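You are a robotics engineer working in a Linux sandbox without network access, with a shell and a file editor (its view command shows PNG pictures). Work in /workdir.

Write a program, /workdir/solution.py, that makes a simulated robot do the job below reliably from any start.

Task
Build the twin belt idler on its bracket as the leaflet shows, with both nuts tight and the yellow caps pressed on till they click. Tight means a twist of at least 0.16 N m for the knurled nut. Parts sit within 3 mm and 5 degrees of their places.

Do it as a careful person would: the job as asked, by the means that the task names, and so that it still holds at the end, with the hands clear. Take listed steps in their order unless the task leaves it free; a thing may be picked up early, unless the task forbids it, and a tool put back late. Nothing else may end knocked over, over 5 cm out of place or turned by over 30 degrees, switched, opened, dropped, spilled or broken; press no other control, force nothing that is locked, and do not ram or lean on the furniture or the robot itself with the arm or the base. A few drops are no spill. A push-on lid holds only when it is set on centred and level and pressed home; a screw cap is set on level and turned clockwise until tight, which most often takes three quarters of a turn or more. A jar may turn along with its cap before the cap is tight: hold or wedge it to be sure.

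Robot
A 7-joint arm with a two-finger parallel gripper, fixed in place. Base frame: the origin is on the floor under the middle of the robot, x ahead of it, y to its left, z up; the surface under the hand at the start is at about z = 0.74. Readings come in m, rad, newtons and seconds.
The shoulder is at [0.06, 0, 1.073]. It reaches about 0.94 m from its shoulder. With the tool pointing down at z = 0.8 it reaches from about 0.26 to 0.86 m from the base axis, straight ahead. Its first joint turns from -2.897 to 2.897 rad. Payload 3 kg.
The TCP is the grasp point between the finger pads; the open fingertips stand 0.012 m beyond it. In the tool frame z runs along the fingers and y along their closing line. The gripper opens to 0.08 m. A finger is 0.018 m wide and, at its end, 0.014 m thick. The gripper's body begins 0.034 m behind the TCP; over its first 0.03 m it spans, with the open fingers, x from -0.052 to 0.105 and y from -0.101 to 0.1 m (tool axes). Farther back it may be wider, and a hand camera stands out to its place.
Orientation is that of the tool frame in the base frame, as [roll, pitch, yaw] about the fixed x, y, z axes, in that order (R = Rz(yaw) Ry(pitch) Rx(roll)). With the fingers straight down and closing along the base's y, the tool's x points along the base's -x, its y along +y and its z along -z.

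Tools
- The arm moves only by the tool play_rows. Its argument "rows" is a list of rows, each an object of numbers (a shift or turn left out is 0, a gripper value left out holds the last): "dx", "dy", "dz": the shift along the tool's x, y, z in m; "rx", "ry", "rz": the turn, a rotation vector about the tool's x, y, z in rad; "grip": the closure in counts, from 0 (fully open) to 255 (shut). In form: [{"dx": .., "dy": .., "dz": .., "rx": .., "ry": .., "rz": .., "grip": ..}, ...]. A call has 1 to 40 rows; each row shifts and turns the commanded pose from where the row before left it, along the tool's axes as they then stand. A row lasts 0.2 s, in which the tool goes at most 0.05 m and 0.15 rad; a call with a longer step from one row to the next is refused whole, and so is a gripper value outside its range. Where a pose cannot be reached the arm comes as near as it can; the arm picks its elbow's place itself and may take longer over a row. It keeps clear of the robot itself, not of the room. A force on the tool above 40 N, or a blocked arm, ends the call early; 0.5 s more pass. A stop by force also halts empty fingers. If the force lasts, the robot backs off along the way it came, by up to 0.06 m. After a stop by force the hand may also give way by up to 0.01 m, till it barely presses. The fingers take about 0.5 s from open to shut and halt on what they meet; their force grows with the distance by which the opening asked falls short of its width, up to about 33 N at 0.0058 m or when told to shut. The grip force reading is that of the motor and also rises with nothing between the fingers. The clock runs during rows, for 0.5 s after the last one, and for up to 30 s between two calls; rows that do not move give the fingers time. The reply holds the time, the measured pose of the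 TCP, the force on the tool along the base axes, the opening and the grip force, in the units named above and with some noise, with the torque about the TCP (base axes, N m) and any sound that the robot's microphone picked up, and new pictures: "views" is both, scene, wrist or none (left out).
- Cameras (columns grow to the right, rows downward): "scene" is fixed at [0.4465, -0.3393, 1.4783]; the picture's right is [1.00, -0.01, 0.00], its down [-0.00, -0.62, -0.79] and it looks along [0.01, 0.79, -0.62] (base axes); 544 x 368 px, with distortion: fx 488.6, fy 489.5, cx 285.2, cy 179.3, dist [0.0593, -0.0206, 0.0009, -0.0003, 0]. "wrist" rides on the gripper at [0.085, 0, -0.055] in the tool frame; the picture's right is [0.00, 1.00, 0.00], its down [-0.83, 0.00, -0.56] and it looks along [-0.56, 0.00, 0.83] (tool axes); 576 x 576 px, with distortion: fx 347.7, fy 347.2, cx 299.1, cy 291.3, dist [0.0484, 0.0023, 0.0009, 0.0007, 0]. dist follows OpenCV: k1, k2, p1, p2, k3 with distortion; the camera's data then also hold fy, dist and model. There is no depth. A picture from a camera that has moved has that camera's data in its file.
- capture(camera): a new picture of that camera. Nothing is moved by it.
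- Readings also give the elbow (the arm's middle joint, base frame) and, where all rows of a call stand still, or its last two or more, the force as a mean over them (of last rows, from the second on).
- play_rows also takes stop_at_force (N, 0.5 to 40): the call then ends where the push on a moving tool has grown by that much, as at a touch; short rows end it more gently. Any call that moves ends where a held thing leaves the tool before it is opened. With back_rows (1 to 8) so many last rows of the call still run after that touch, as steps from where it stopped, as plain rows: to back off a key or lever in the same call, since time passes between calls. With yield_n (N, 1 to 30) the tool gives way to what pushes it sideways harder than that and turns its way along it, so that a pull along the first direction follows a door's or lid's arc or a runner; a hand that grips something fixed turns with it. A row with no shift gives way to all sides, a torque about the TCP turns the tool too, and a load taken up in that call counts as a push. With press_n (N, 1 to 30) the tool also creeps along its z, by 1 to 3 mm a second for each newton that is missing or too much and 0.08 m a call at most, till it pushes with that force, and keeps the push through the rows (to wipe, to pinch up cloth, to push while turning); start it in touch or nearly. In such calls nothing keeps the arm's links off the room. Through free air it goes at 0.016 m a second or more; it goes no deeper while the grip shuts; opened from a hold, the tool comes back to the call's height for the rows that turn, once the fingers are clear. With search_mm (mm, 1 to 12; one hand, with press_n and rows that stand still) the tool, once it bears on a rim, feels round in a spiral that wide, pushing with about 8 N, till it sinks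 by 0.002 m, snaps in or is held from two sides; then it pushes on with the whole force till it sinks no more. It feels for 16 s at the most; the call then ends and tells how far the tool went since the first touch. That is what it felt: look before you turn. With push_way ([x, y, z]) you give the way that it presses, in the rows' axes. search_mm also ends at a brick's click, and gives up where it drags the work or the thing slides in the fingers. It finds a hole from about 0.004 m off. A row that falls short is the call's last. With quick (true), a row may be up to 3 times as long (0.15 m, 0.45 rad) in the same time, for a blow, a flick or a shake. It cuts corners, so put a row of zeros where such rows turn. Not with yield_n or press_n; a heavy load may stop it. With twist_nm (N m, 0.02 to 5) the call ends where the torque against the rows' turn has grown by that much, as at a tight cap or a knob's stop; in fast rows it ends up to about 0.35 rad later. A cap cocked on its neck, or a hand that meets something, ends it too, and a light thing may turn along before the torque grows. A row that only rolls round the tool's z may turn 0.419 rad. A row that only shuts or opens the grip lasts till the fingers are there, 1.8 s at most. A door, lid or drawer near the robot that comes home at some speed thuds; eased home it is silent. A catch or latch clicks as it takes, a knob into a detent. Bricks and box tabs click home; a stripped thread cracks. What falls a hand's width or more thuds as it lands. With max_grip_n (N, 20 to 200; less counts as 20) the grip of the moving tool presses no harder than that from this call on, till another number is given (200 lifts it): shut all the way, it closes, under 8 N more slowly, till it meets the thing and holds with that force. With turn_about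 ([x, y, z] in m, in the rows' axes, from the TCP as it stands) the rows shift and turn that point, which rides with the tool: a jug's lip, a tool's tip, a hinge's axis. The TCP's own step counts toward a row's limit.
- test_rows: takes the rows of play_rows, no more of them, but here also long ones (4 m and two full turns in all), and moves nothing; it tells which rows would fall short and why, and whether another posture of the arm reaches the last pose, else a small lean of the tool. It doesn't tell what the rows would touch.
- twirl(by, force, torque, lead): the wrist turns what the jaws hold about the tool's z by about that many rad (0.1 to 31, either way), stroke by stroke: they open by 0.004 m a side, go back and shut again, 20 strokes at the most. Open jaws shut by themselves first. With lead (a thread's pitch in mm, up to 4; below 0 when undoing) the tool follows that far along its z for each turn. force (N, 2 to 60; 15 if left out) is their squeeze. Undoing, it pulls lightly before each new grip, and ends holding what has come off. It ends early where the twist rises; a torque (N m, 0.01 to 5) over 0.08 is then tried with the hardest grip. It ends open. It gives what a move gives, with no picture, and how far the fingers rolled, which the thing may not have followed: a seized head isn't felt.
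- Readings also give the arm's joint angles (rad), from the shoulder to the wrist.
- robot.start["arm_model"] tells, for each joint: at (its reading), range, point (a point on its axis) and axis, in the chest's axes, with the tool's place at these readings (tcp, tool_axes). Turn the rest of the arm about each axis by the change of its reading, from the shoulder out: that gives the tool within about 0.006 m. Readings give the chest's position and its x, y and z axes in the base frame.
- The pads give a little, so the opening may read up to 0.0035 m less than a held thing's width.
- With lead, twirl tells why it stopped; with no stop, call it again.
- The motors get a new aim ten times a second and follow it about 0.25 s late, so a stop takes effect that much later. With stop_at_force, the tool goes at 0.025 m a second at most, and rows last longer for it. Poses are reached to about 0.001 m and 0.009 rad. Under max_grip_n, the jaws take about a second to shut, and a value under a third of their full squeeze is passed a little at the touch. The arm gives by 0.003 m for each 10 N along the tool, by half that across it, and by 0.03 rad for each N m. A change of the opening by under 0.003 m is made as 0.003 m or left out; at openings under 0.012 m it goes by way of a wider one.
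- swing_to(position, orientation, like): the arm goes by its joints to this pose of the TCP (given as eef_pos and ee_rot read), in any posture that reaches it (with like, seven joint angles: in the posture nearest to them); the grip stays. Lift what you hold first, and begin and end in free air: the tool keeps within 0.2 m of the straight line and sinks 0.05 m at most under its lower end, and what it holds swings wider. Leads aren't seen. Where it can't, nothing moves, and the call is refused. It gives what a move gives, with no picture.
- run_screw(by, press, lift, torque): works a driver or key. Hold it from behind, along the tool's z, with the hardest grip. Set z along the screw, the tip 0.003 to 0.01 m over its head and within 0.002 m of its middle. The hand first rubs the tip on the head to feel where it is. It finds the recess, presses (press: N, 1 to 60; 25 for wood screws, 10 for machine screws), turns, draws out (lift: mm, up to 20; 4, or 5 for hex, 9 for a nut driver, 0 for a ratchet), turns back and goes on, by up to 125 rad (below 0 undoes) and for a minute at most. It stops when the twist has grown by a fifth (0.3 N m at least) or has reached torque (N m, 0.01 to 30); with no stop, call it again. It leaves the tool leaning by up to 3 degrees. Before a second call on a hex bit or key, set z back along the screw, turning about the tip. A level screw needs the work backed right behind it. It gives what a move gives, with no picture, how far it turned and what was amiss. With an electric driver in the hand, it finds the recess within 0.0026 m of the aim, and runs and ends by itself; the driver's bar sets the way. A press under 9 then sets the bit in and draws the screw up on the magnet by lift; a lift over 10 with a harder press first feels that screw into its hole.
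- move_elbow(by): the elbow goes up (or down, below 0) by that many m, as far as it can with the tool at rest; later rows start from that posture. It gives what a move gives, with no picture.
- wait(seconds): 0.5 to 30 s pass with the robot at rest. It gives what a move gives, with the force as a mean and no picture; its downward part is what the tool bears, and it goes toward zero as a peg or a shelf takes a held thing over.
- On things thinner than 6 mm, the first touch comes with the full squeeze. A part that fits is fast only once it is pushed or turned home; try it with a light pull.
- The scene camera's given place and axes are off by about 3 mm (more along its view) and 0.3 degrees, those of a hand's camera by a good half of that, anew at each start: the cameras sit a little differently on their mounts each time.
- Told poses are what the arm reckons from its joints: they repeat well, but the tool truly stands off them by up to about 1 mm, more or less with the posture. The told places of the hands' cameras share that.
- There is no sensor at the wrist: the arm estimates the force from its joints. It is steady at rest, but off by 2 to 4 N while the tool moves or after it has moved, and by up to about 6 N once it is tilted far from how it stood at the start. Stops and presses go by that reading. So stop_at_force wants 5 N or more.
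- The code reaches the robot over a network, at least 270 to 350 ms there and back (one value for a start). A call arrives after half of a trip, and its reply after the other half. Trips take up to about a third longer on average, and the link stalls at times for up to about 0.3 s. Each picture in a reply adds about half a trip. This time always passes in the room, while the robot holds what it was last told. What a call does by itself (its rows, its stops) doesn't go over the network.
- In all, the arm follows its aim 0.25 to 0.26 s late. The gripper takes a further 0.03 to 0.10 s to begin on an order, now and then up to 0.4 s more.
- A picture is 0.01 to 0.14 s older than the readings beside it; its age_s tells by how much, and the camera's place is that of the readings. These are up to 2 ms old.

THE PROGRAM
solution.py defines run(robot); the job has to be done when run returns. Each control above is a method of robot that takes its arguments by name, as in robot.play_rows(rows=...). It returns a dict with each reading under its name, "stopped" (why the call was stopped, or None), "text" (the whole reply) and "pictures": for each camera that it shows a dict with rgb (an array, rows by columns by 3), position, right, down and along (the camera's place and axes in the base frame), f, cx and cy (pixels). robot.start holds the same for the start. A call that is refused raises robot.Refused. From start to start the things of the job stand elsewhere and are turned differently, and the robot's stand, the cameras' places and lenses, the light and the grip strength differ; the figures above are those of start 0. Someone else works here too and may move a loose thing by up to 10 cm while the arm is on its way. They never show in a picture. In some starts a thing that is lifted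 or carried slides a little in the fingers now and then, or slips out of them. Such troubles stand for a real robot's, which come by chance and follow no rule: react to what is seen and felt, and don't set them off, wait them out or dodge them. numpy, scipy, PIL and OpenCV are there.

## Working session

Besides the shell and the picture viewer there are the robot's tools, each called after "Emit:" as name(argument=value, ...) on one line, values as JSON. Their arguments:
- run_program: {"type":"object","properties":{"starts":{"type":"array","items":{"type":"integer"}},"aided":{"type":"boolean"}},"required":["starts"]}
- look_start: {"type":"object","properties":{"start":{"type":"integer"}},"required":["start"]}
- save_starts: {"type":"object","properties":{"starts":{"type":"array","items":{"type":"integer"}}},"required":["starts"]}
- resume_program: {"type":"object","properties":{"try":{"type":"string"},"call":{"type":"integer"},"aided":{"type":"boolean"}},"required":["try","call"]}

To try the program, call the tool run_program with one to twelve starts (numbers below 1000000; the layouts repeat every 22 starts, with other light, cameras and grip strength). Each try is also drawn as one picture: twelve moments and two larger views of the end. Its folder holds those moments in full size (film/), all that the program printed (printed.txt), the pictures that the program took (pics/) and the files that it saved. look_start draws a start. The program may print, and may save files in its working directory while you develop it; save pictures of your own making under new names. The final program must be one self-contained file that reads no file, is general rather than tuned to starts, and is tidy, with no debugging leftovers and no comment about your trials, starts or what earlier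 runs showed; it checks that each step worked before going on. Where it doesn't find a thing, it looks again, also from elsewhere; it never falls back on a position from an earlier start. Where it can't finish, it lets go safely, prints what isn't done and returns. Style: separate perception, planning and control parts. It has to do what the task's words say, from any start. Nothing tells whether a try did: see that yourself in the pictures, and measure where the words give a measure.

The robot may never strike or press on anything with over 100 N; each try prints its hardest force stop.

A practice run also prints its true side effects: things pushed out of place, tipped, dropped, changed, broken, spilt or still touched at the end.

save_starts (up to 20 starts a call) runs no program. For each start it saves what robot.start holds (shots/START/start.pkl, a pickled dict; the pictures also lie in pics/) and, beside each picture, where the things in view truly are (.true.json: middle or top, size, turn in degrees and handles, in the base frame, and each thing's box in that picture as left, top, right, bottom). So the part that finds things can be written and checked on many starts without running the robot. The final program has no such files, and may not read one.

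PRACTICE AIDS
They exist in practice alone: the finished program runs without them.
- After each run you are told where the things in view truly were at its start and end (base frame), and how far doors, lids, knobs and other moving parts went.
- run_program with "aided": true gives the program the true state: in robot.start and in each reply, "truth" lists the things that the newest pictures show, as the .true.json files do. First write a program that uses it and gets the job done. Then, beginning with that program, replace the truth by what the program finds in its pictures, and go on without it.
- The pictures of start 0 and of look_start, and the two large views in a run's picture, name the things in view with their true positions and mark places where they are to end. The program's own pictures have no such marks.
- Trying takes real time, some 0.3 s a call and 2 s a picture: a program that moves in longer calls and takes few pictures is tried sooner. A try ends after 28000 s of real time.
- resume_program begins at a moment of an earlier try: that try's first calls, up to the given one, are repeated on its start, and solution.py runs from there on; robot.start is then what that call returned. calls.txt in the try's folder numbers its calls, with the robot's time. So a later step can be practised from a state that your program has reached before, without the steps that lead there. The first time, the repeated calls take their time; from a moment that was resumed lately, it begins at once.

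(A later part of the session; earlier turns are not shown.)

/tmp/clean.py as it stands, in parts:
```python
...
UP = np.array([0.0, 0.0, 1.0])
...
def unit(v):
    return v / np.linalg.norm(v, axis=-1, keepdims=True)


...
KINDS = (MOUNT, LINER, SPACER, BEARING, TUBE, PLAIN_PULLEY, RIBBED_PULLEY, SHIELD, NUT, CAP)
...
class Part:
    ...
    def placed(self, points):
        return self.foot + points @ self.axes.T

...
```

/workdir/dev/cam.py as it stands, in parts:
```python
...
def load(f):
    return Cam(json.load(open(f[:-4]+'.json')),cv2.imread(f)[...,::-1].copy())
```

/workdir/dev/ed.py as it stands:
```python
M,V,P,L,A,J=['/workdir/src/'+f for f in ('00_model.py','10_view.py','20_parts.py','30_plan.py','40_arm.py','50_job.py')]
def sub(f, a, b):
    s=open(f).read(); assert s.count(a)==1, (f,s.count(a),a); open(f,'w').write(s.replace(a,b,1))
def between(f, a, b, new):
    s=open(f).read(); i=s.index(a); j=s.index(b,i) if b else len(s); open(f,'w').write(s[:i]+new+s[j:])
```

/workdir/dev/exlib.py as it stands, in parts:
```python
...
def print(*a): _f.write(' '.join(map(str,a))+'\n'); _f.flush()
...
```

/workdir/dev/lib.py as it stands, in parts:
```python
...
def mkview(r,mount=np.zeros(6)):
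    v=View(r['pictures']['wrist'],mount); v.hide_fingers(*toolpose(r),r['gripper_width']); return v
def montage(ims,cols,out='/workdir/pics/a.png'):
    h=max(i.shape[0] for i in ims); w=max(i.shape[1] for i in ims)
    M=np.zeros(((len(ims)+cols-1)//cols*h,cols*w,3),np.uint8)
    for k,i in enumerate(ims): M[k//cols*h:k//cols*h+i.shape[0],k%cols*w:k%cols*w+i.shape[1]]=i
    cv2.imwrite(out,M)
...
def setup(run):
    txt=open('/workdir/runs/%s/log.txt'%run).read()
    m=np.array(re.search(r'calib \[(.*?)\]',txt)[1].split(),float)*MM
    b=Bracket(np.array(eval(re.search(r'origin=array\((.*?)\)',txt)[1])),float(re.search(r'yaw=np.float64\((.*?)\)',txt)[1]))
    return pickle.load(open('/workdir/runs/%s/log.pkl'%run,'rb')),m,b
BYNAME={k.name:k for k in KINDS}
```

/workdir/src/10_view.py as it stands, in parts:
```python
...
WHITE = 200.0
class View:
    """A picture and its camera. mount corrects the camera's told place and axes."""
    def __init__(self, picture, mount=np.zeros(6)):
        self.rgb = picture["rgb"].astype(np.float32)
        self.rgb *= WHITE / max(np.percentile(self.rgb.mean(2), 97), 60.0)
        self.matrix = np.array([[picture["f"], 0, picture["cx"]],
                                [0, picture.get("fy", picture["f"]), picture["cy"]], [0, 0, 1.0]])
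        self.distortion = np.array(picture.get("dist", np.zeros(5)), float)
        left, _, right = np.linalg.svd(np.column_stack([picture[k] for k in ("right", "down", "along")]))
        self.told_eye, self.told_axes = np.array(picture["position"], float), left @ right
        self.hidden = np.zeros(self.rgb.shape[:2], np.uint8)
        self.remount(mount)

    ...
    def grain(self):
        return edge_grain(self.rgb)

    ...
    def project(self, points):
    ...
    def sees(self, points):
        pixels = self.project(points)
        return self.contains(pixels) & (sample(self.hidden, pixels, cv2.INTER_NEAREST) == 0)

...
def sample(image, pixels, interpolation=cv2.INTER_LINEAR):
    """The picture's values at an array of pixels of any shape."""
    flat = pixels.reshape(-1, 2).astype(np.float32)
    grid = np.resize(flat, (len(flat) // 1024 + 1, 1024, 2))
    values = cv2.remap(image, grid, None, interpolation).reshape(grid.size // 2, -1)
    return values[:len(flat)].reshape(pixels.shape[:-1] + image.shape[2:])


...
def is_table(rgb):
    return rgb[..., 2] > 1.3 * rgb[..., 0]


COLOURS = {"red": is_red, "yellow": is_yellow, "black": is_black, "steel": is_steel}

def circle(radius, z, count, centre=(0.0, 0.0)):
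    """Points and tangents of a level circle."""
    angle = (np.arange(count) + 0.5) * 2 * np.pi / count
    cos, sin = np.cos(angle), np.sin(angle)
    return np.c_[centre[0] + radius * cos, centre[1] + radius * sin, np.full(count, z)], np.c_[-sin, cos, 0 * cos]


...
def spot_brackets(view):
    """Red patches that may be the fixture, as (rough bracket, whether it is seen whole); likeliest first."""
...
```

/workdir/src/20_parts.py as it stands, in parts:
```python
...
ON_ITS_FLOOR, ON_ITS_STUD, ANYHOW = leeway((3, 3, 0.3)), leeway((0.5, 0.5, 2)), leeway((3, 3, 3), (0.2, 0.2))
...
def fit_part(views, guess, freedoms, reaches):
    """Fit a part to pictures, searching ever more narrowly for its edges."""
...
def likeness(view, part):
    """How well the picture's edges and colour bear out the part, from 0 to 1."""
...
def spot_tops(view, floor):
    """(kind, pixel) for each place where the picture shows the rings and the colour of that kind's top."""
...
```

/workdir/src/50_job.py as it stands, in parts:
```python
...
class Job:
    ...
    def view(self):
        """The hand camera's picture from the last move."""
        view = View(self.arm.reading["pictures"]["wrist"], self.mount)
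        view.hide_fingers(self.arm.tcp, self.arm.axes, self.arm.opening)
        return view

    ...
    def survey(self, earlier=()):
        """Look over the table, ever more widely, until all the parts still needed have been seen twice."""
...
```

View /workdir/pics/a.png

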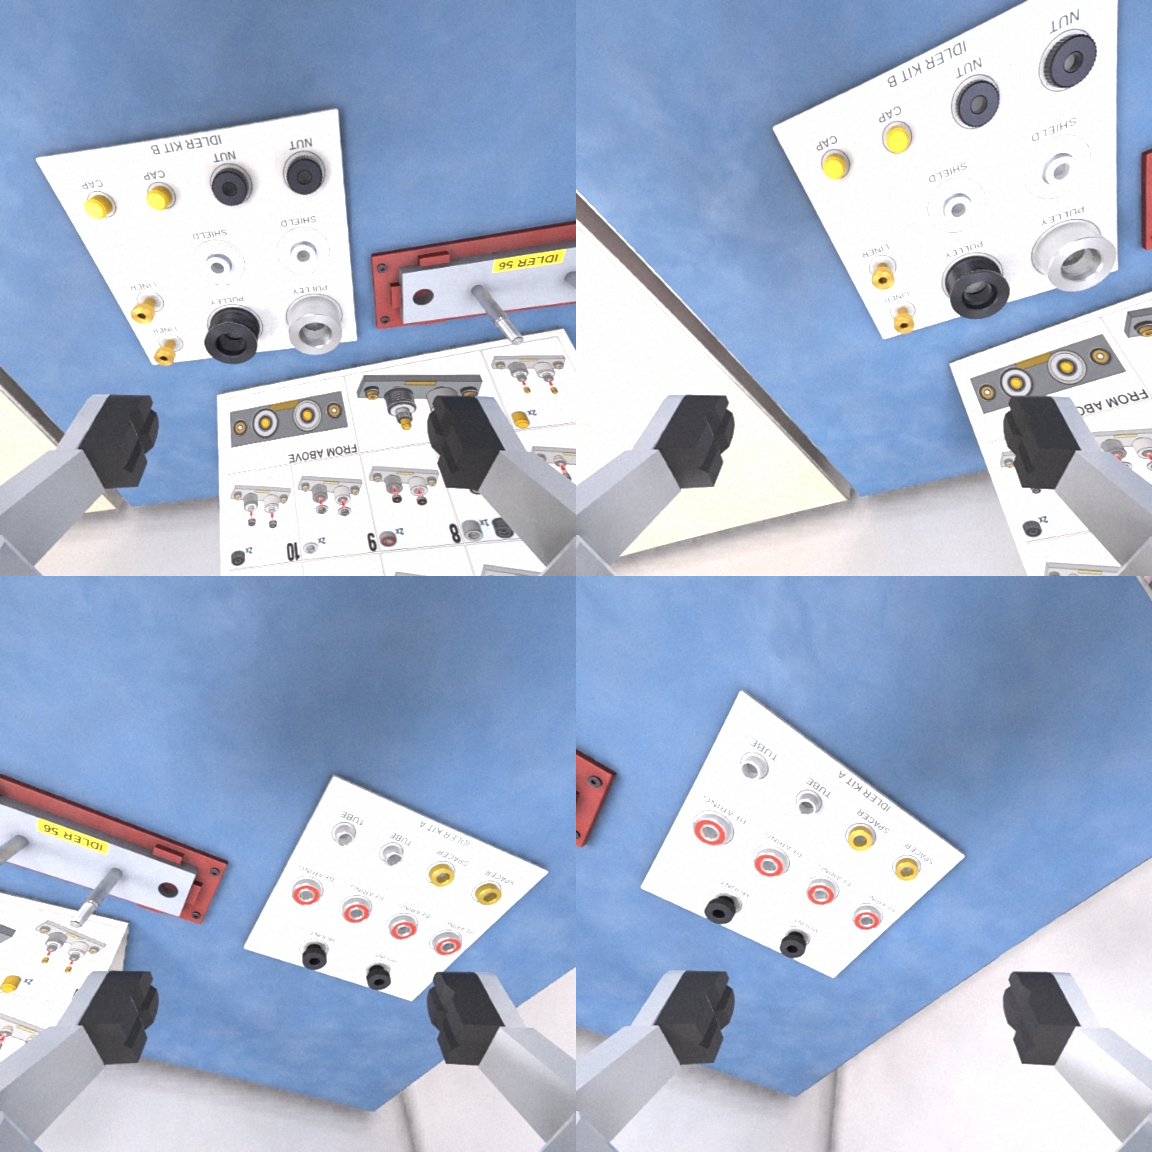

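```bash
cd /workdir; ls runs | tr '\n' ' '; du -sh runs; df -h /workdir | tail -1; cat dev/t_find.py dev/t_col.py; grep '^survey' runs/030_start221/log.txt | cut -c100-1400
```

```text
002_start1 004_start8 005_start8 006_start8 007_start8 008_start8 009_start8 010_start8 011_start8 012_start23 012_start29 012_start43 013_start44 013_start46 013_start47 013_start49 013_start50 013_start53 013_start55 013_start57 013_start59 013_start61 013_start63 013_start65 014_start100 014_start101 014_start102 014_start103 014_start109 014_start117 015_start100 015_start109 015_start117 016_start100 017_start100 017_start109 017_start117 017_start118 017_start119 017_start120 018_start109 019_start109 020_start109 021_start1 021_start2 021_start3 021_start5 021_start6 021_start7 022_start117 022_start119 022_start121 022_start122 022_start123 022_start124 023_start1 023_start2 023_start5 024_start3 024_start6 024_start7 024_start8 025_start8 026_start200 026_start201 026_start202 026_start203 026_start204 026_start205 026_start206 026_start207 026_start208 026_start209 026_start210 026_start211 027_start200 027_start205 028_start200 028_start205 029_start204 030_start204 030_start212 030_start213 030_start214 030_start215 030_start216 030_start217 030_start218 030_start219 030_start220 030_start221 030_start222 9.2G	runs
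/dev/vda        252G   11G   71G  14% /
from lib import *
S={}
for name,L,m,b in data():
    R=[r for r in L if r.get('tags',{}).get('kind')=='survey']; V=[mkview(r,m) for r in R]
    t=time.time(); lf=find_leaflet([mkview(L[1],m),V[0],V[2]],b); t1=time.time()-t
    out=[]
    for i in (0,2):
        t=time.time(); P=find_parts(V[i:i+2],[b.table_z+CARD_HEIGHT]); T=truth(R[i],L); n=0
        for p in P:
            d=min([1]+[np.linalg.norm((c-p.foot)[:2]) for k,c in truth(L[0],L) if k is p.kind])
            if d<.004: S.setdefault(p.kind.name,[]).append((p.score,d*1e3,p.looks)); n+=1
            elif (p.foot-lf.foot)@level(lf.yaw)<0 and (abs((p.foot-b.origin)@turn(b.yaw*UP))[:2]>FIXTURE_HALF).any(): out.append('%s %.2f/%d'%(p.kind.name,p.score,p.looks))
        out.append(n)
    print(name,lf and ((lf.foot-b.origin)@turn(b.yaw*UP)*1e3)[:2].round(),lf and round(np.degrees(lf.yaw-b.yaw)),'%.1f %.1fs'%(t1,time.time()-t),out)
for k,a in S.items(): print('%14s'%k,len(a),*np.percentile(a,[0,50,100],axis=0).T)
from lib import *
S={}; ims=[]
for name,L,m,b in data():
    ims.append(cv2.resize(L[17 if len(L)>30 else 14]['pictures']['wrist']['rgb'][::-1,::-1,::-1],None,fx=.62,fy=.62,interpolation=cv2.INTER_AREA))
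    for r in L:
        t=r.get('tags',{}).get('kind')
        if t not in('survey','hover','down'): continue
        v=mkview(r,m); white=np.percentile(v.rgb.mean(2),97); S.setdefault('white',[]).append([white,0,0,0])
        for k,c in truth(r,L):
            P=circle((k.width/2+k.bore)/2,b.table_z+CARD_HEIGHT+k.height,24,c[:2])[0]
            if v.sees(P).all():
                col=np.median(sample(v.rgb,v.project(P)),0); S.setdefault(k.name,[]).append([col.mean(),col.mean()/white,col[0]/col[1],col[2]/col[1]])
        P=b.point(-.1,.1,-.022)[None]
        if v.sees(P).all(): col=sample(v.rgb,v.project(P))[0]; S.setdefault('table',[]).append([col.mean(),col.mean()/white,col[0]/col[1],col[2]/col[1]])
for k,a in S.items(): print('%14s'%k,len(a),*np.percentile(a,[1,50,99],axis=0).T)
montage(ims,5)
, [0.146, 0.705, 0.748], 0.87), ('cap', [0.612, 0.232, 0.749], 0.85), ('bearing', [0.152, 0.81, 0.748], 0.85), ('spacer', [0.103, 0.747, 0.748], 0.84), ('bearing', [0.197, 0.768, 0.748], 0.83), ('bearing', [0.287, 0.682, 0.748], 0.83), ('rubber mount', [0.307, 0.773, 0.748], 0.82), ('bearing', [0.242, 0.725, 0.748], 0.82), ('rubber mount', [0.242, 0.835, 0.748], 0.81), ('cap', [0.65, 0.192, 0.748], 0.81), ('plain pulley', [0.708, 0.357, 0.748], 0.8), ('liner', [0.728, 0.266, 0.748], 0.78), ('liner', [0.772, 0.308, 0.749], 0.71), ('plain pulley', [0.646, 0.422, 0.749], 0.65), ('tube', [0.19, 0.664, 0.749], 0.57), ('tube', [0.23, 0.626, 0.748], 0.54), ('rubber mount', [0.565, 0.277, 0.748], 0.49)]
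, [0.146, 0.705, 0.749], 0.88), ('spacer', [0.103, 0.747, 0.749], 0.84), ('bearing', [0.287, 0.682, 0.748], 0.84), ('cap', [0.612, 0.232, 0.748], 0.84), ('rubber mount', [0.307, 0.773, 0.748], 0.83), ('bearing', [0.197, 0.767, 0.749], 0.83), ('bearing', [0.242, 0.725, 0.749], 0.82), ('rubber mount', [0.242, 0.835, 0.749], 0.82), ('bearing', [0.152, 0.81, 0.749], 0.81), ('plain pulley', [0.708, 0.357, 0.748], 0.8), ('cap', [0.65, 0.192, 0.748], 0.8), ('liner', [0.728, 0.266, 0.748], 0.76), ('liner', [0.772, 0.308, 0.749], 0.73), ('tube', [0.19, 0.664, 0.749], 0.65), ('plain pulley', [0.646, 0.422, 0.749], 0.64), ('nut', [0.569, 0.278, 0.749], 0.63), ('tube', [0.23, 0.626, 0.749], 0.6), ('nut', [0.524, 0.324, 0.749], 0.53), ('tube', [0.641, 0.304, 0.749], 0.5)]
, [0.146, 0.705, 0.749], 0.86), ('spacer', [0.103, 0.746, 0.749], 0.84), ('bearing', [0.242, 0.725, 0.749], 0.82), ('rubber mount', [0.307, 0.773, 0.749], 0.82), ('bearing', [0.287, 0.682, 0.749], 0.82), ('rubber mount', [0.242, 0.835, 0.748], 0.81), ('bearing', [0.197, 0.767, 0.749], 0.81), ('cap', [0.612, 0.232, 0.749], 0.81), ('plain pulley', [0.708, 0.357, 0.748], 0.8), ('bearing', [0.152, 0.81, 0.749], 0.78), ('cap', [0.649, 0.192, 0.749], 0.77), ('liner', [0.728, 0.266, 0.749], 0.73), ('liner', [0.772, 0.308, 0.749], 0.71), ('nut', [0.569, 0.278, 0.749], 0.7), ('plain pulley', [0.646, 0.422, 0.749], 0.68), ('tube', [0.19, 0.664, 0.749], 0.67), ('nut', [0.524, 0.324, 0.749], 0.67), ('tube', [0.23, 0.626, 0.749], 0.63)]
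```

```bash
cd /workdir; cat > dev/mkset.py <<'E'
import sys; sys.path.insert(0,'dev')
from lib import *
D={}; REF={}
for d in sorted(glob.glob('runs/0*'),reverse=True):
    run=d[5:]; s=int(run.split('start')[1])
    if s in D or int(run[:3])<14: continue
    try: txt=open(d+'/log.txt').read(); L,m,b=setup(run)
    except Exception as e: print(run,'skip',e); continue
    lines=txt.split('\n'); idx=[i for i,l in enumerate(lines) if l.startswith('survey')]
    if not idx: print(run,'no survey'); continue
    c0=int(re.findall(r'#(\d+)','\n'.join(lines[:[i for i,l in enumerate(lines) if l.startswith('calib')][0]]))[-1])
    c1=int(re.findall(r'#(\d+)','\n'.join(lines[:idx[0]]))[-1])
    R=[r for r in L[c0+1:c1+1] if 'wrist' in r.get('pictures',{})]
    l=lines[idx[0]]; parts=eval(l[l.index("[('"):])
    tags=[r for r in L if r.get('tags',{}).get('kind') in ('hover','hold','seat','over')]
    D[s]=dict(run=run,first=L[1],R=R[:4],m=m,b=(b.origin,b.yaw),parts=parts)
    cnt={k.name:sum(p[0]==k.name for p in parts) for k in KINDS}; ok=list(cnt.values())==[2,2,2,4,2,1,1,2,2,2]
    if ok: REF[s%22]=parts
    rgb=R[0]['pictures']['wrist']['rgb']; st=L[0]['pictures']['wrist']['rgb']
    print(run,len(R),len(idx),ok,'white',np.percentile(rgb.mean(2),97).round(),'table',np.median(rgb[:100].reshape(-1,3),0),'start',np.median(st[:300].reshape(-1,3),0))
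for s in D: D[s]['ref']=REF.get(s%22)
pickle.dump(D,open('dev/survey.pkl','wb'))
E
python3 dev/mkset.py
```

```text
030_start222 4 1 True white 217.0 table [ 78.  96. 124.] start [ 85. 104. 134.]
030_start221 4 3 False white 255.0 table [115. 144. 188.] start [130. 160. 206.]
030_start220 4 1 True white 237.0 table [ 96. 116. 138.] start [ 90. 108. 128.]
030_start219 4 2 False white 220.0 table [ 84. 100. 120.] start [ 89. 106. 128.]
030_start218 4 1 True white 205.0 table [ 74.  91. 113.] start [ 79.  97. 120.]
030_start217 4 1 True white 222.0 table [ 81. 103. 135.] start [ 84. 106. 138.]
030_start216 4 1 True white 202.0 table [ 75.  88. 107.] start [ 76.  89. 108.]
030_start215 4 1 True white 212.0 table [ 87. 109. 136.] start [ 90. 112. 140.]
030_start214 4 1 True white 202.0 table [ 79.  95. 112.] start [ 80.  95. 110.]
030_start213 4 2 False white 224.0 table [ 85. 101. 125.] start [ 85. 101. 125.]
030_start212 4 1 True white 235.0 table [ 92. 110. 134.] start [ 91. 108. 131.]
030_start204 4 1 True white 215.0 table [ 79.  99. 128.] start [ 73.  92. 120.]
028_start205 4 1 True white 210.0 table [ 79.  97. 118.] start [ 85. 103. 126.]
028_start200 4 1 True white 222.0 table [ 88. 109. 130.] start [ 81.  99. 119.]
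026_start211 4 1 True white 230.0 table [ 93. 114. 141.] start [ 91. 113. 140.]
026_start210 4 1 True white 219.0 table [ 87. 103. 126.] start [ 95. 111. 135.]
026_start209 4 1 True white 197.0 table [ 70.  90. 110.] start [ 80. 101. 124.]
026_start208 4 1 True white 219.0 table [ 80. 101. 126.] start [ 78.  96. 120.]
026_start207 4 1 True white 250.0 table [ 99. 117. 142.] start [103. 118. 137.]
026_start206 4 1 True white 231.0 table [ 89. 104. 128.] start [ 90. 106. 131.]
026_start203 4 2 False white 246.0 table [ 92. 111. 142.] start [100. 115. 138.]
026_start202 4 1 True white 197.0 table [ 71.  86. 103.] start [ 73.  87. 105.]
026_start201 4 2 False white 216.0 table [ 70.  87. 116.] start [ 83.  99. 129.]
025_start8 skip 'NoneType' object is not subscriptable
024_start8 4 1 True white 241.0 table [ 90. 113. 142.] start [ 90. 112. 141.]
024_start7 4 1 True white 249.0 table [ 90. 116. 146.] start [ 86. 110. 139.]
024_start6 4 1 True white 217.0 table [ 83. 103. 130.] start [ 72.  90. 114.]
024_start3 4 2 False white 215.0 table [ 79.  94. 109.] start [ 76.  89. 104.]
023_start5 4 2 False white 248.0 table [ 85. 107. 139.] start [ 86. 105. 131.]
023_start2 4 1 True white 229.0 table [ 81.  99. 123.] start [ 80.  97. 119.]
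023_start1 4 1 True white 206.0 table [ 74.  92. 115.] start [ 87. 107. 134.]
022_start124 4 1 True white 233.0 table [ 84.  98. 121.] start [ 85.  99. 122.]
022_start123 4 1 True white 220.0 table [ 80. 100. 125.] start [ 86. 107. 134.]
022_start122 4 1 True white 225.0 table [ 85. 100. 122.] start [141. 130. 153.]
022_start121 4 1 True white 205.0 table [ 79.  92. 108.] start [ 75.  88. 103.]
022_start119 4 1 True white 199.0 table [ 72.  88. 109.] start [63. 77. 98.]
022_start117 4 1 True white 219.0 table [ 76.  93. 124.] start [ 82. 101. 135.]
020_start109 skip 'NoneType' object is not subscriptable
019_start109 skip 'NoneType' object is not subscriptable
018_start109 skip 'NoneType' object is not subscriptable
017_start120 4 1 True white 212.0 table [ 89. 101. 118.] start [ 90. 101. 118.]
017_start118 4 1 True white 247.0 table [ 97. 120. 150.] start [ 98. 120. 150.]
017_start109 4 2 False white 250.0 table [ 80. 105. 135.] start [ 76. 100. 129.]
017_start100 4 1 True white 201.0 table [ 70.  91. 116.] start [ 69.  89. 114.]
014_start103 4 2 False white 218.0 table [ 83.  94. 110.] start [ 87.  99. 116.]
014_start102 4 1 True white 193.0 table [ 73.  92. 118.] start [ 78.  97. 123.]
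014_start101 4 2 False white 218.0 table [ 82. 101. 127.] start [ 84. 104. 131.]
```

Emit:
save_starts(starts=[300,301,302,303,304,305,306,307,308,309,310,311,312,313,314,315,316,317,318,319])

```text
shots/300: start.pkl, pics/000_scene.true.json, pics/000_wrist.true.json
shots/301: start.pkl, pics/000_scene.true.json, pics/000_wrist.true.json
shots/302: start.pkl, pics/000_scene.true.json, pics/000_wrist.true.json
shots/303: start.pkl, pics/000_scene.true.json, pics/000_wrist.true.json
shots/304: start.pkl, pics/000_scene.true.json, pics/000_wrist.true.json
shots/305: start.pkl, pics/000_scene.true.json, pics/000_wrist.true.json
shots/306: start.pkl, pics/000_scene.true.json, pics/000_wrist.true.json
shots/307: start.pkl, pics/000_scene.true.json, pics/000_wrist.true.json
shots/308: start.pkl, pics/000_scene.true.json, pics/000_wrist.true.json
shots/309: start.pkl, pics/000_scene.true.json, pics/000_wrist.true.json
shots/310: start.pkl, pics/000_scene.true.json, pics/000_wrist.true.json
shots/311: start.pkl, pics/000_scene.true.json, pics/000_wrist.true.json
shots/312: start.pkl, pics/000_scene.true.json, pics/000_wrist.true.json
shots/313: start.pkl, pics/000_scene.true.json, pics/000_wrist.true.json
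shots/314: start.pkl, pics/000_scene.true.json, pics/000_wrist.true.json
shots/315: start.pkl, pics/000_scene.true.json, pics/000_wrist.true.json
shots/316: start.pkl, pics/000_scene.true.json, pics/000_wrist.true.json
shots/317: start.pkl, pics/000_scene.true.json, pics/000_wrist.true.json
shots/318: start.pkl, pics/000_scene.true.json, pics/000_wrist.true.json
shots/319: start.pkl, pics/000_scene.true.json, pics/000_wrist.true.json
```

Emit:
save_starts(starts=[320,321,322,323,324,325,326,327,328,329,330,331,332,333,334,335,336,337,338,339])

```text
shots/320: start.pkl, pics/000_scene.true.json, pics/000_wrist.true.json
shots/321: start.pkl, pics/000_scene.true.json, pics/000_wrist.true.json
shots/322: start.pkl, pics/000_scene.true.json, pics/000_wrist.true.json
shots/323: start.pkl, pics/000_scene.true.json, pics/000_wrist.true.json
shots/324: start.pkl, pics/000_scene.true.json, pics/000_wrist.true.json
shots/325: start.pkl, pics/000_scene.true.json, pics/000_wrist.true.json
shots/326: start.pkl, pics/000_scene.true.json, pics/000_wrist.true.json
shots/327: start.pkl, pics/000_scene.true.json, pics/000_wrist.true.json
shots/328: start.pkl, pics/000_scene.true.json, pics/000_wrist.true.json
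shots/329: start.pkl, pics/000_scene.true.json, pics/000_wrist.true.json
shots/330: start.pkl, pics/000_scene.true.json, pics/000_wrist.true.json
shots/331: start.pkl, pics/000_scene.true.json, pics/000_wrist.true.json
shots/332: start.pkl, pics/000_scene.true.json, pics/000_wrist.true.json
shots/333: start.pkl, pics/000_scene.true.json, pics/000_wrist.true.json
shots/334: start.pkl, pics/000_scene.true.json, pics/000_wrist.true.json
shots/335: start.pkl, pics/000_scene.true.json, pics/000_wrist.true.json
shots/336: start.pkl, pics/000_scene.true.json, pics/000_wrist.true.json
shots/337: start.pkl, pics/000_scene.true.json, pics/000_wrist.true.json
shots/338: start.pkl, pics/000_scene.true.json, pics/000_wrist.true.json
shots/339: start.pkl, pics/000_scene.true.json, pics/000_wrist.true.json
```

Emit:
save_starts(starts=[340,341,342,343,344,345,346,347,348,349,350,351,352,353,354,355,356,357,358,359])

```text
shots/340: start.pkl, pics/000_scene.true.json, pics/000_wrist.true.json
shots/341: start.pkl, pics/000_scene.true.json, pics/000_wrist.true.json
shots/342: start.pkl, pics/000_scene.true.json, pics/000_wrist.true.json
shots/343: start.pkl, pics/000_scene.true.json, pics/000_wrist.true.json
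shots/344: start.pkl, pics/000_scene.true.json, pics/000_wrist.true.json
shots/345: start.pkl, pics/000_scene.true.json, pics/000_wrist.true.json
shots/346: start.pkl, pics/000_scene.true.json, pics/000_wrist.true.json
shots/347: start.pkl, pics/000_scene.true.json, pics/000_wrist.true.json
shots/348: start.pkl, pics/000_scene.true.json, pics/000_wrist.true.json
shots/349: start.pkl, pics/000_scene.true.json, pics/000_wrist.true.json
shots/350: start.pkl, pics/000_scene.true.json, pics/000_wrist.true.json
shots/351: start.pkl, pics/000_scene.true.json, pics/000_wrist.true.json
shots/352: start.pkl, pics/000_scene.true.json, pics/000_wrist.true.json
shots/353: start.pkl, pics/000_scene.true.json, pics/000_wrist.true.json
shots/354: start.pkl, pics/000_scene.true.json, pics/000_wrist.true.json
shots/355: start.pkl, pics/000_scene.true.json, pics/000_wrist.true.json
shots/356: start.pkl, pics/000_scene.true.json, pics/000_wrist.true.json
shots/357: start.pkl, pics/000_scene.true.json, pics/000_wrist.true.json
shots/358: start.pkl, pics/000_scene.true.json, pics/000_wrist.true.json
shots/359: start.pkl, pics/000_scene.true.json, pics/000_wrist.true.json
```

Emit:
save_starts(starts=[360,361,362,363,364,365,366,367,368,369,370,371,372,373,374,375,376,377,378,379])

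```text
shots/360: start.pkl, pics/000_scene.true.json, pics/000_wrist.true.json
shots/361: start.pkl, pics/000_scene.true.json, pics/000_wrist.true.json
shots/362: start.pkl, pics/000_scene.true.json, pics/000_wrist.true.json
shots/363: start.pkl, pics/000_scene.true.json, pics/000_wrist.true.json
shots/364: start.pkl, pics/000_scene.true.json, pics/000_wrist.true.json
shots/365: start.pkl, pics/000_scene.true.json, pics/000_wrist.true.json
shots/366: start.pkl, pics/000_scene.true.json, pics/000_wrist.true.json
shots/367: start.pkl, pics/000_scene.true.json, pics/000_wrist.true.json
shots/368: start.pkl, pics/000_scene.true.json, pics/000_wrist.true.json
shots/369: start.pkl, pics/000_scene.true.json, pics/000_wrist.true.json
shots/370: start.pkl, pics/000_scene.true.json, pics/000_wrist.true.json
shots/371: start.pkl, pics/000_scene.true.json, pics/000_wrist.true.json
shots/372: start.pkl, pics/000_scene.true.json, pics/000_wrist.true.json
shots/373: start.pkl, pics/000_scene.true.json, pics/000_wrist.true.json
shots/374: start.pkl, pics/000_scene.true.json, pics/000_wrist.true.json
shots/375: start.pkl, pics/000_scene.true.json, pics/000_wrist.true.json
shots/376: start.pkl, pics/000_scene.true.json, pics/000_wrist.true.json
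shots/377: start.pkl, pics/000_scene.true.json, pics/000_wrist.true.json
shots/378: start.pkl, pics/000_scene.true.json, pics/000_wrist.true.json
shots/379: start.pkl, pics/000_scene.true.json, pics/000_wrist.true.json
```

Emit:
save_starts(starts=[380,381,382,383,384,385,386,387,388,389,390,391,392,393,394,395,396,397,398,399])

```text
shots/380: start.pkl, pics/000_scene.true.json, pics/000_wrist.true.json
shots/381: start.pkl, pics/000_scene.true.json, pics/000_wrist.true.json
shots/382: start.pkl, pics/000_scene.true.json, pics/000_wrist.true.json
shots/383: start.pkl, pics/000_scene.true.json, pics/000_wrist.true.json
shots/384: start.pkl, pics/000_scene.true.json, pics/000_wrist.true.json
shots/385: start.pkl, pics/000_scene.true.json, pics/000_wrist.true.json
shots/386: start.pkl, pics/000_scene.true.json, pics/000_wrist.true.json
shots/387: start.pkl, pics/000_scene.true.json, pics/000_wrist.true.json
shots/388: start.pkl, pics/000_scene.true.json, pics/000_wrist.true.json
shots/389: start.pkl, pics/000_scene.true.json, pics/000_wrist.true.json
shots/390: start.pkl, pics/000_scene.true.json, pics/000_wrist.true.json
shots/391: start.pkl, pics/000_scene.true.json, pics/000_wrist.true.json
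shots/392: start.pkl, pics/000_scene.true.json, pics/000_wrist.true.json
shots/393: start.pkl, pics/000_scene.true.json, pics/000_wrist.true.json
shots/394: start.pkl, pics/000_scene.true.json, pics/000_wrist.true.json
shots/395: start.pkl, pics/000_scene.true.json, pics/000_wrist.true.json
shots/396: start.pkl, pics/000_scene.true.json, pics/000_wrist.true.json
shots/397: start.pkl, pics/000_scene.true.json, pics/000_wrist.true.json
shots/398: start.pkl, pics/000_scene.true.json, pics/000_wrist.true.json
shots/399: start.pkl, pics/000_scene.true.json, pics/000_wrist.true.json
```

```bash
cd /workdir; cat > dev/expo.py <<'E'
import sys; sys.path.insert(0,'dev')
from lib import *
rows=[]
S=[(s,pickle.load(open('shots/%d/start.pkl'%s,'rb'))) for s in range(300,400)]
for s,st in S:
    out=[s]
    for cam in ('wrist','scene'):
        rgb=st['pictures'][cam]['rgb'].astype(np.float32); t=is_table(cv2.blur(rgb,(5,5)))
        noise=np.median(abs(rgb-cv2.blur(rgb,(5,5)))[t])
        out+= [*np.median(rgb[t],0),noise]
        if cam=='wrist':
            g=cv2.GaussianBlur(rgb.mean(2),(0,0),.6); G=cv2.GaussianBlur(rgb.mean(2),(0,0),2)
            mag=lambda g:np.hypot(cv2.Scharr(g,5,1,0),cv2.Scharr(g,5,0,1))
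            out.append(np.percentile(mag(g)[380:],99.7)/np.percentile(mag(G)[380:],99.7))
    sp=spot_brackets(View(st['pictures']['scene'])); out.append(len(sp) and sp[0][1])
    rows.append(out)
A=np.array(rows,float)
for name,k in (('bright',A[:,2]),('b/r',A[:,3]/A[:,1]),('noise',A[:,4]),('sharp',A[:,5]),('scene',A[:,7])):
    o=np.argsort(k); print(name,'median %.2f'%np.median(k),'low',[(int(A[i,0]),round(k[i],2)) for i in o[:4]],'high',[(int(A[i,0]),round(k[i],2)) for i in o[-7:]])
print('scene whole',A[:,-1].mean())
E
python3 dev/expo.py | sed 's/np.float64//g'
```

```text
bright median 104.00 low [(371, (82.0)), (315, (85.0)), (311, (85.0)), (314, (85.0))] high [(304, (122.0)), (345, (123.0)), (355, (126.0)), (346, (126.0)), (361, (127.0)), (309, (136.0)), (376, (142.0))]
b/r median 1.56 low [(364, (1.37)), (388, (1.38)), (310, (1.39)), (320, (1.4))] high [(382, (1.75)), (379, (1.76)), (385, (1.76)), (318, (1.78)), (386, (1.8)), (369, (1.85)), (303, (1.85))]
noise median 0.74 low [(310, (0.48)), (316, (0.48)), (350, (0.48)), (301, (0.52))] high [(354, (1.48)), (383, (1.52)), (306, (1.56)), (311, (1.56)), (370, (1.6)), (338, (1.64)), (341, (1.68))]
sharp median 1.98 low [(379, (1.61)), (365, (1.61)), (391, (1.62)), (307, (1.65))] high [(354, (2.27)), (301, (2.28)), (383, (2.29)), (362, (2.29)), (332, (2.31)), (323, (2.33)), (327, (2.37))]
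scene median 96.00 low [(368, (75.0)), (301, (77.0)), (310, (77.0)), (387, (78.0))] high [(313, (116.0)), (376, (117.0)), (335, (117.0)), (399, (117.0)), (383, (118.0)), (382, (118.0)), (345, (119.0))]
scene whole 0.94
```

```bash
cd /workdir; cat > dev/mkset2.py <<'E'
import sys; sys.path.insert(0,'dev')
from lib import *
T={}
for d in sorted(glob.glob('runs/026*')+glob.glob('runs/030*')+glob.glob('runs/022*')):
    run=d[5:]; L,m,b=setup(run); out=[]
    for i,r in enumerate(L):
        t=r.get('tags',{})
        if t.get('kind') in ('hover','hold','seat','over') and 'wrist' in r.get('pictures',{}):
            out.append({**{k:r[k] for k in ('eef_pos','ee_rot','gripper_width','pictures','tags')},'i':i})
    pickle.dump((out,m),open('/tmp/tags_%s.pkl'%run,'wb'))
E
python3 dev/mkset2.py; cat > dev/t_col2.py <<'E'
import sys; sys.path.insert(0,'dev')
from lib import *
D=pickle.load(open('dev/survey.pkl','rb')); S={}
def face(v,p):
    P=p.placed(circle((p.kind.width/2+p.kind.bore)/2,p.kind.height,24)[0]); P=P[v.sees(P)]
    return np.median(sample(v.rgb,v.project(P)),0) if len(P)>12 else None
for s,d in D.items():
    if not d['ref']: print('noref',s); continue
    for r in d['R']:
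        v=mkview(r,d['m'])
        for n,f,_ in d['ref']:
            c=face(v,Part(BYNAME[n],np.array(f)))
            if c is not None and BYNAME[n].colour in('black','steel'): S.setdefault((n,'survey'),[]).append((c.min(),c.max(),c.max()/c.min(),s))
for f in sorted(glob.glob('/tmp/tags_*')):
    R,m=pickle.load(open(f,'rb'))
    for r in R:
        t=r['tags']; k=BYNAME[t['name']]
        if k.colour in('black','steel') and t['kind']!='over':
            c=face(mkview(r,m),Part(k,t['foot'],axes=t['axes']))
            if c is not None: S.setdefault((k.name,t['kind']),[]).append((c.min(),c.max(),c.max()/c.min(),int(f[-7:-4])))
for k in sorted(S,key=lambda k:(BYNAME[k[0]].colour,k)):
    a=np.array(S[k]); j=1 if BYNAME[k[0]].colour=='black' else 0
    print('%14s %6s'%k,len(a),np.percentile(a[:,j],[0,3,50,90,97,100]).round(),'221:',a[a[:,3]==221,j].round(),'ratio',np.percentile(a[:,2],[50,95,100]))
E
python3 dev/t_col2.py
```

```text
noref 219
noref 213
noref 203
noref 201
noref 3
noref 5
noref 109
noref 103
           nut   hold 97 [27. 27. 32. 37. 45. 52.] 221: [45. 52. 48. 52.] ratio [1.07 1.12 1.14]
           nut  hover 49 [31. 32. 36. 40. 44. 55.] 221: [55. 47.] ratio [1.08 1.14 1.17]
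           nut   seat 48 [29. 31. 34. 37. 42. 50.] 221: [44. 50.] ratio [1.09 1.17 1.19]
           nut survey 140 [ 44.  45.  56.  68.  76. 104.] 221: [ 74.  68. 104.  97.] ratio [1.12 1.21 1.26]
 ribbed pulley   hold 57 [30. 31. 38. 44. 48. 56.] 221: [53. 56.] ratio [1.07 1.16 1.19]
 ribbed pulley  hover 29 [33. 36. 40. 43. 47. 57.] 221: [57.] ratio [1.07 1.14 1.15]
 ribbed pulley   seat 28 [39. 40. 42. 53. 62. 70.] 221: [52.] ratio [1.07 1.13 1.17]
 ribbed pulley survey 70 [43. 44. 49. 52. 53. 73.] 221: [69. 73.] ratio [1.07 1.12 1.15]
  rubber mount   hold 127 [25. 28. 34. 39. 42. 50.] 221: [43. 50. 50. 43.] ratio [1.08 1.14 1.18]
  rubber mount  hover 72 [ 27.  32.  42.  50. 156. 189.] 221: [ 55. 189.  58.] ratio [1.08 1.14 1.62]
  rubber mount   seat 61 [29. 29. 47. 50. 54. 65.] 221: [65. 63.] ratio [1.08 1.12 1.15]
  rubber mount survey 140 [43. 44. 47. 50. 53. 72.] 221: [66. 69. 72. 72.] ratio [1.07 1.13 1.19]
  plain pulley   hold 59 [ 90.  91. 108. 116. 126. 141.] 221: [141. 130.] ratio [1.11 1.17 1.2 ]
  plain pulley  hover 32 [ 51.  87. 110. 119. 126. 155.] 221: [ 51. 155.] ratio [1.1  1.16 1.18]
  plain pulley   seat 28 [115. 118. 125. 129. 136. 162.] 221: [162.] ratio [1.09 1.14 1.17]
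  plain pulley survey 70 [108. 116. 123. 131. 136. 174.] 221: [167. 174.] ratio [1.05 1.14 1.21]
        shield   hold 96 [ 90.  95. 109. 120. 134. 147.] 221: [144. 147. 133. 140.] ratio [1.08 1.13 1.15]
        shield  hover 48 [123. 125. 143. 153. 164. 186.] 221: [186. 170.] ratio [1.06 1.09 1.11]
        shield   seat 48 [104. 110. 122. 129. 141. 158.] 221: [158. 149.] ratio [1.07 1.11 1.12]
        shield survey 140 [155. 159. 177. 196. 200. 207.] 221: [200. 200. 199. 199.] ratio [1.04 1.1  1.15]
          tube   hold 112 [ 89.  92. 100. 111. 119. 131.] 221: [119. 131. 119. 125.] ratio [1.1  1.17 1.21]
          tube  hover 57 [111. 112. 120. 128. 155. 164.] 221: [161. 164.] ratio [1.09 1.15 1.18]
          tube   seat 56 [ 92.  95. 103. 111. 121. 148.] 221: [148. 127.] ratio [1.08 1.13 1.15]
          tube survey 140 [103. 128. 142. 162. 183. 204.] 221: [189. 180. 200. 199.] ratio [1.04 1.12 1.19]
```

```bash
cd /workdir; cp -r src src_bak3; cd dev; python3 - <<'E'
from ed import *
sub(V,"""        self.rgb = picture["rgb"].astype(np.float32)
        self.rgb *= WHITE / max(np.percentile(self.rgb.mean(2), 97), 60.0)
""","""        self.rgb = picture["rgb"].astype(np.float32)
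        self.rgb *= WHITE / white_level(self.rgb)
""")
sub(V,'''COLOURS = {"red"''','''def white_level(rgb):
    """The tone of white paper. The table's tone tells it where the paper is burnt out or out of view."""
    grey, table = rgb.mean(2), is_table(rgb)
    return max(np.percentile(grey, 97), 2.1 * np.median(grey[table]) if table.mean() > 0.1 else 60.0)


COLOURS = {"red"''')
E
cd ..; cat > dev/v6.py <<'E'
import sys; sys.path.insert(0,'dev')
from lib import *
D=pickle.load(open('dev/survey.pkl','rb'))
a=[]
for s,d in D.items():
    for r in d['R']:
        rgb=r['pictures']['wrist']['rgb'].astype(np.float32); a.append(np.percentile(rgb.mean(2),97)/np.median(rgb.mean(2)[is_table(rgb)]))
print(np.percentile(a,[0,3,10,50,90,100]))
d=D[221]; ims=[]
V=[mkview(r,d['m']) for r in d['R']]
for n,f,_ in d['ref']:
    if n in('shield','tube'):
        p=fit_part(V,Part(BYNAME[n],np.array(f)),ON_ITS_FLOOR,(3,2))
        for v in V:
            if v.sees(p.surface).mean()>.8:
                sp=[k.name for k,px in spot_tops(v,f[2]) if np.linalg.norm(px-v.project(p.placed(p.kind.height*UP)))<4]
                print(n,(p.foot-f)*1e3,'%.2f'%likeness(v,p),sp)
                c=v.project(p.middle).astype(int); im=v.rgb[c[1]-40:c[1]+40,c[0]-40:c[0]+40]; mx=v.rgb.max()
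                g=np.linalg.norm(v.grain[c[1]-40:c[1]+40,c[0]-40:c[0]+40],axis=2)
                if n=='shield': ims+=[cv2.resize(np.clip((im/mx-.6)/.4*255,0,255).astype(np.uint8)[...,::-1],None,fx=3.5,fy=3.5),cv2.resize(np.dstack([(g*255).astype(np.uint8)]*3),None,fx=3.5,fy=3.5)]
montage(ims,4)
E
python3 dev/v6.py
```

```text
[1.52 1.82 1.97 2.1  2.2  2.38]
shield [ 0.16 -0.44  0.05] 0.31 ['tube', 'shield']
shield [ 0.16 -0.44  0.05] 0.31 ['tube', 'shield']
shield [0.41 0.29 0.14] 0.32 ['tube', 'shield']
shield [0.41 0.29 0.14] 0.32 ['tube', 'shield']
tube [-0.24  0.3   0.01] 0.58 ['tube', 'shield']
tube [-0.24  0.3   0.01] 0.50 ['tube', 'shield']
tube [-0.01  0.28  0.06] 0.57 ['tube', 'shield']
tube [-0.01  0.28  0.06] 0.56 ['tube', 'shield']
```

View /workdir/pics/a.png

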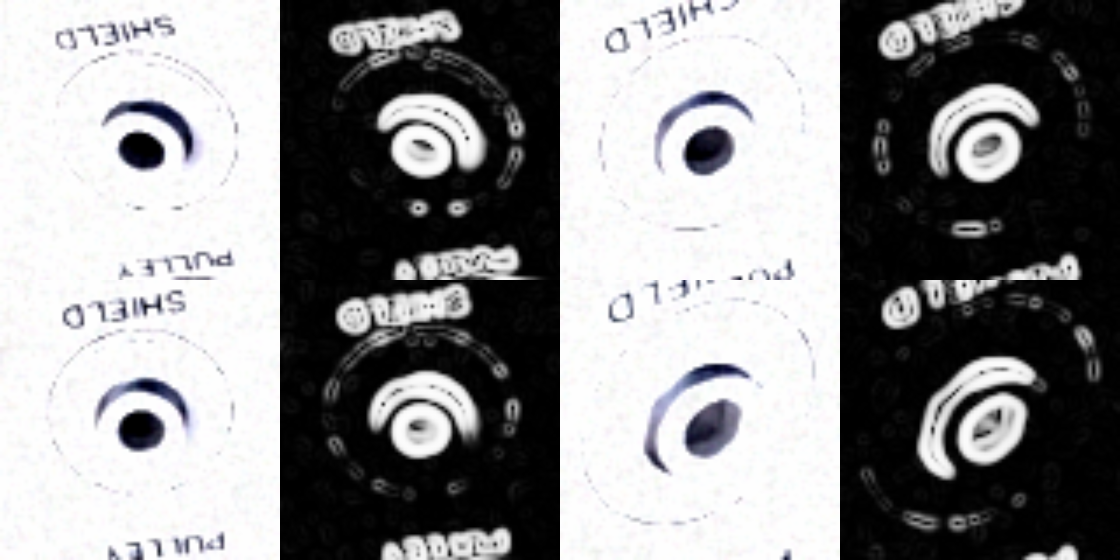

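```bash
cd /workdir; cat > dev/v7.py <<'E'
import sys; sys.path.insert(0,'dev')
from lib import *
D=pickle.load(open('dev/survey.pkl','rb')); d=D[221]
L,m,b=setup('030_start221')
R=[r for r in L if 'wrist' in r.get('pictures',{})][6:20]
d['R']=R; pickle.dump(D,open('dev/survey.pkl','wb'))
V=[mkview(r,m) for r in R]
for n,f,_ in d['ref']:
    if n in('shield','nut','ribbed pulley'):
        p=fit_part(V,Part(BYNAME[n],np.array(f)),ON_ITS_FLOOR,(3,2))
        print(n,[(i,int(np.degrees(np.arccos(unit(v.eye-p.foot)[2]))),round(float(likeness(v,p)),2)) for i,v in enumerate(V) if v.sees(p.surface).mean()>.8])
S=[]
for s,d in D.items():
    if d['ref']:
        V=[mkview(r,d['m']) for r in d['R'][:4]]
        for n,f,_ in d['ref']:
            if n=='shield':
                p=fit_part(V,Part(BYNAME[n],np.array(f)),ON_ITS_FLOOR,(3,2))
                S+=[(round(float(likeness(v,p)),2),s,int(np.degrees(np.arccos(unit(v.eye-p.foot)[2])))) for v in V if v.sees(p.surface).mean()>.8]
print(sorted(S)[:24], np.median(S,0))
E
python3 dev/v7.py; grep -B3 -A3 'TAKE.*shield' runs/030_start221/log.txt | grep -v '^  #' | cut -c1-200
```

```text
nut [(0, 19, 0.83), (1, 15, 0.9), (6, 30, 0.78), (9, 40, 0.78), (10, 44, 0.84)]
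nut [(0, 15, 0.76), (1, 23, 0.88), (6, 30, 0.79), (9, 42, 0.78), (10, 40, 0.8), (11, 45, 0.82)]
ribbed pulley [(0, 40, 0.78), (1, 35, 0.79), (6, 48, 0.81), (7, 24, 0.76)]
shield [(0, 31, 0.31), (1, 24, 0.31), (6, 40, 0.4), (7, 11, 0.57), (9, 47, 0.49), (10, 50, 0.34)]
shield [(0, 27, 0.31), (1, 29, 0.32), (6, 39, 0.3), (7, 12, 0.3), (9, 48, 0.42), (10, 47, 0.36), (11, 51, 0.42)]
[(0.31, 221, 24), (0.31, 221, 31), (0.32, 221, 27), (0.32, 221, 29), (0.59, 123, 30), (0.6, 206, 39), (0.6, 220, 32), (0.61, 7, 29), (0.61, 211, 30), (0.62, 8, 34), (0.62, 101, 30), (0.62, 101, 35), (0.62, 208, 38), (0.62, 211, 35), (0.62, 220, 35), (0.63, 118, 34), (0.63, 120, 38), (0.63, 206, 33), (0.63, 207, 32), (0.63, 215, 33), (0.63, 218, 29), (0.63, 218, 32), (0.64, 2, 28), (0.64, 8, 33)] [  0.69 202.    30.  ]
ROUND shield [-0.017   0.7963  0.7405] (array([0.1153, 0.6721, 0.7518]), 'tilt 2.53 score 0.23')
TAKE left shield [0.6439 0.3036 0.7485]
hover [ 0.9765  0.8382 -0.0408] 0.60
--
ROUND shield [0.8489 0.1331 0.7405] (array([ 0.7525, -0.0278,  0.7521]), 'tilt 2.61 score 0.21')
TAKE right shield [0.5862 0.365  0.7485]
hover [-0.0203  0.9482 -0.0845] 0.61
```

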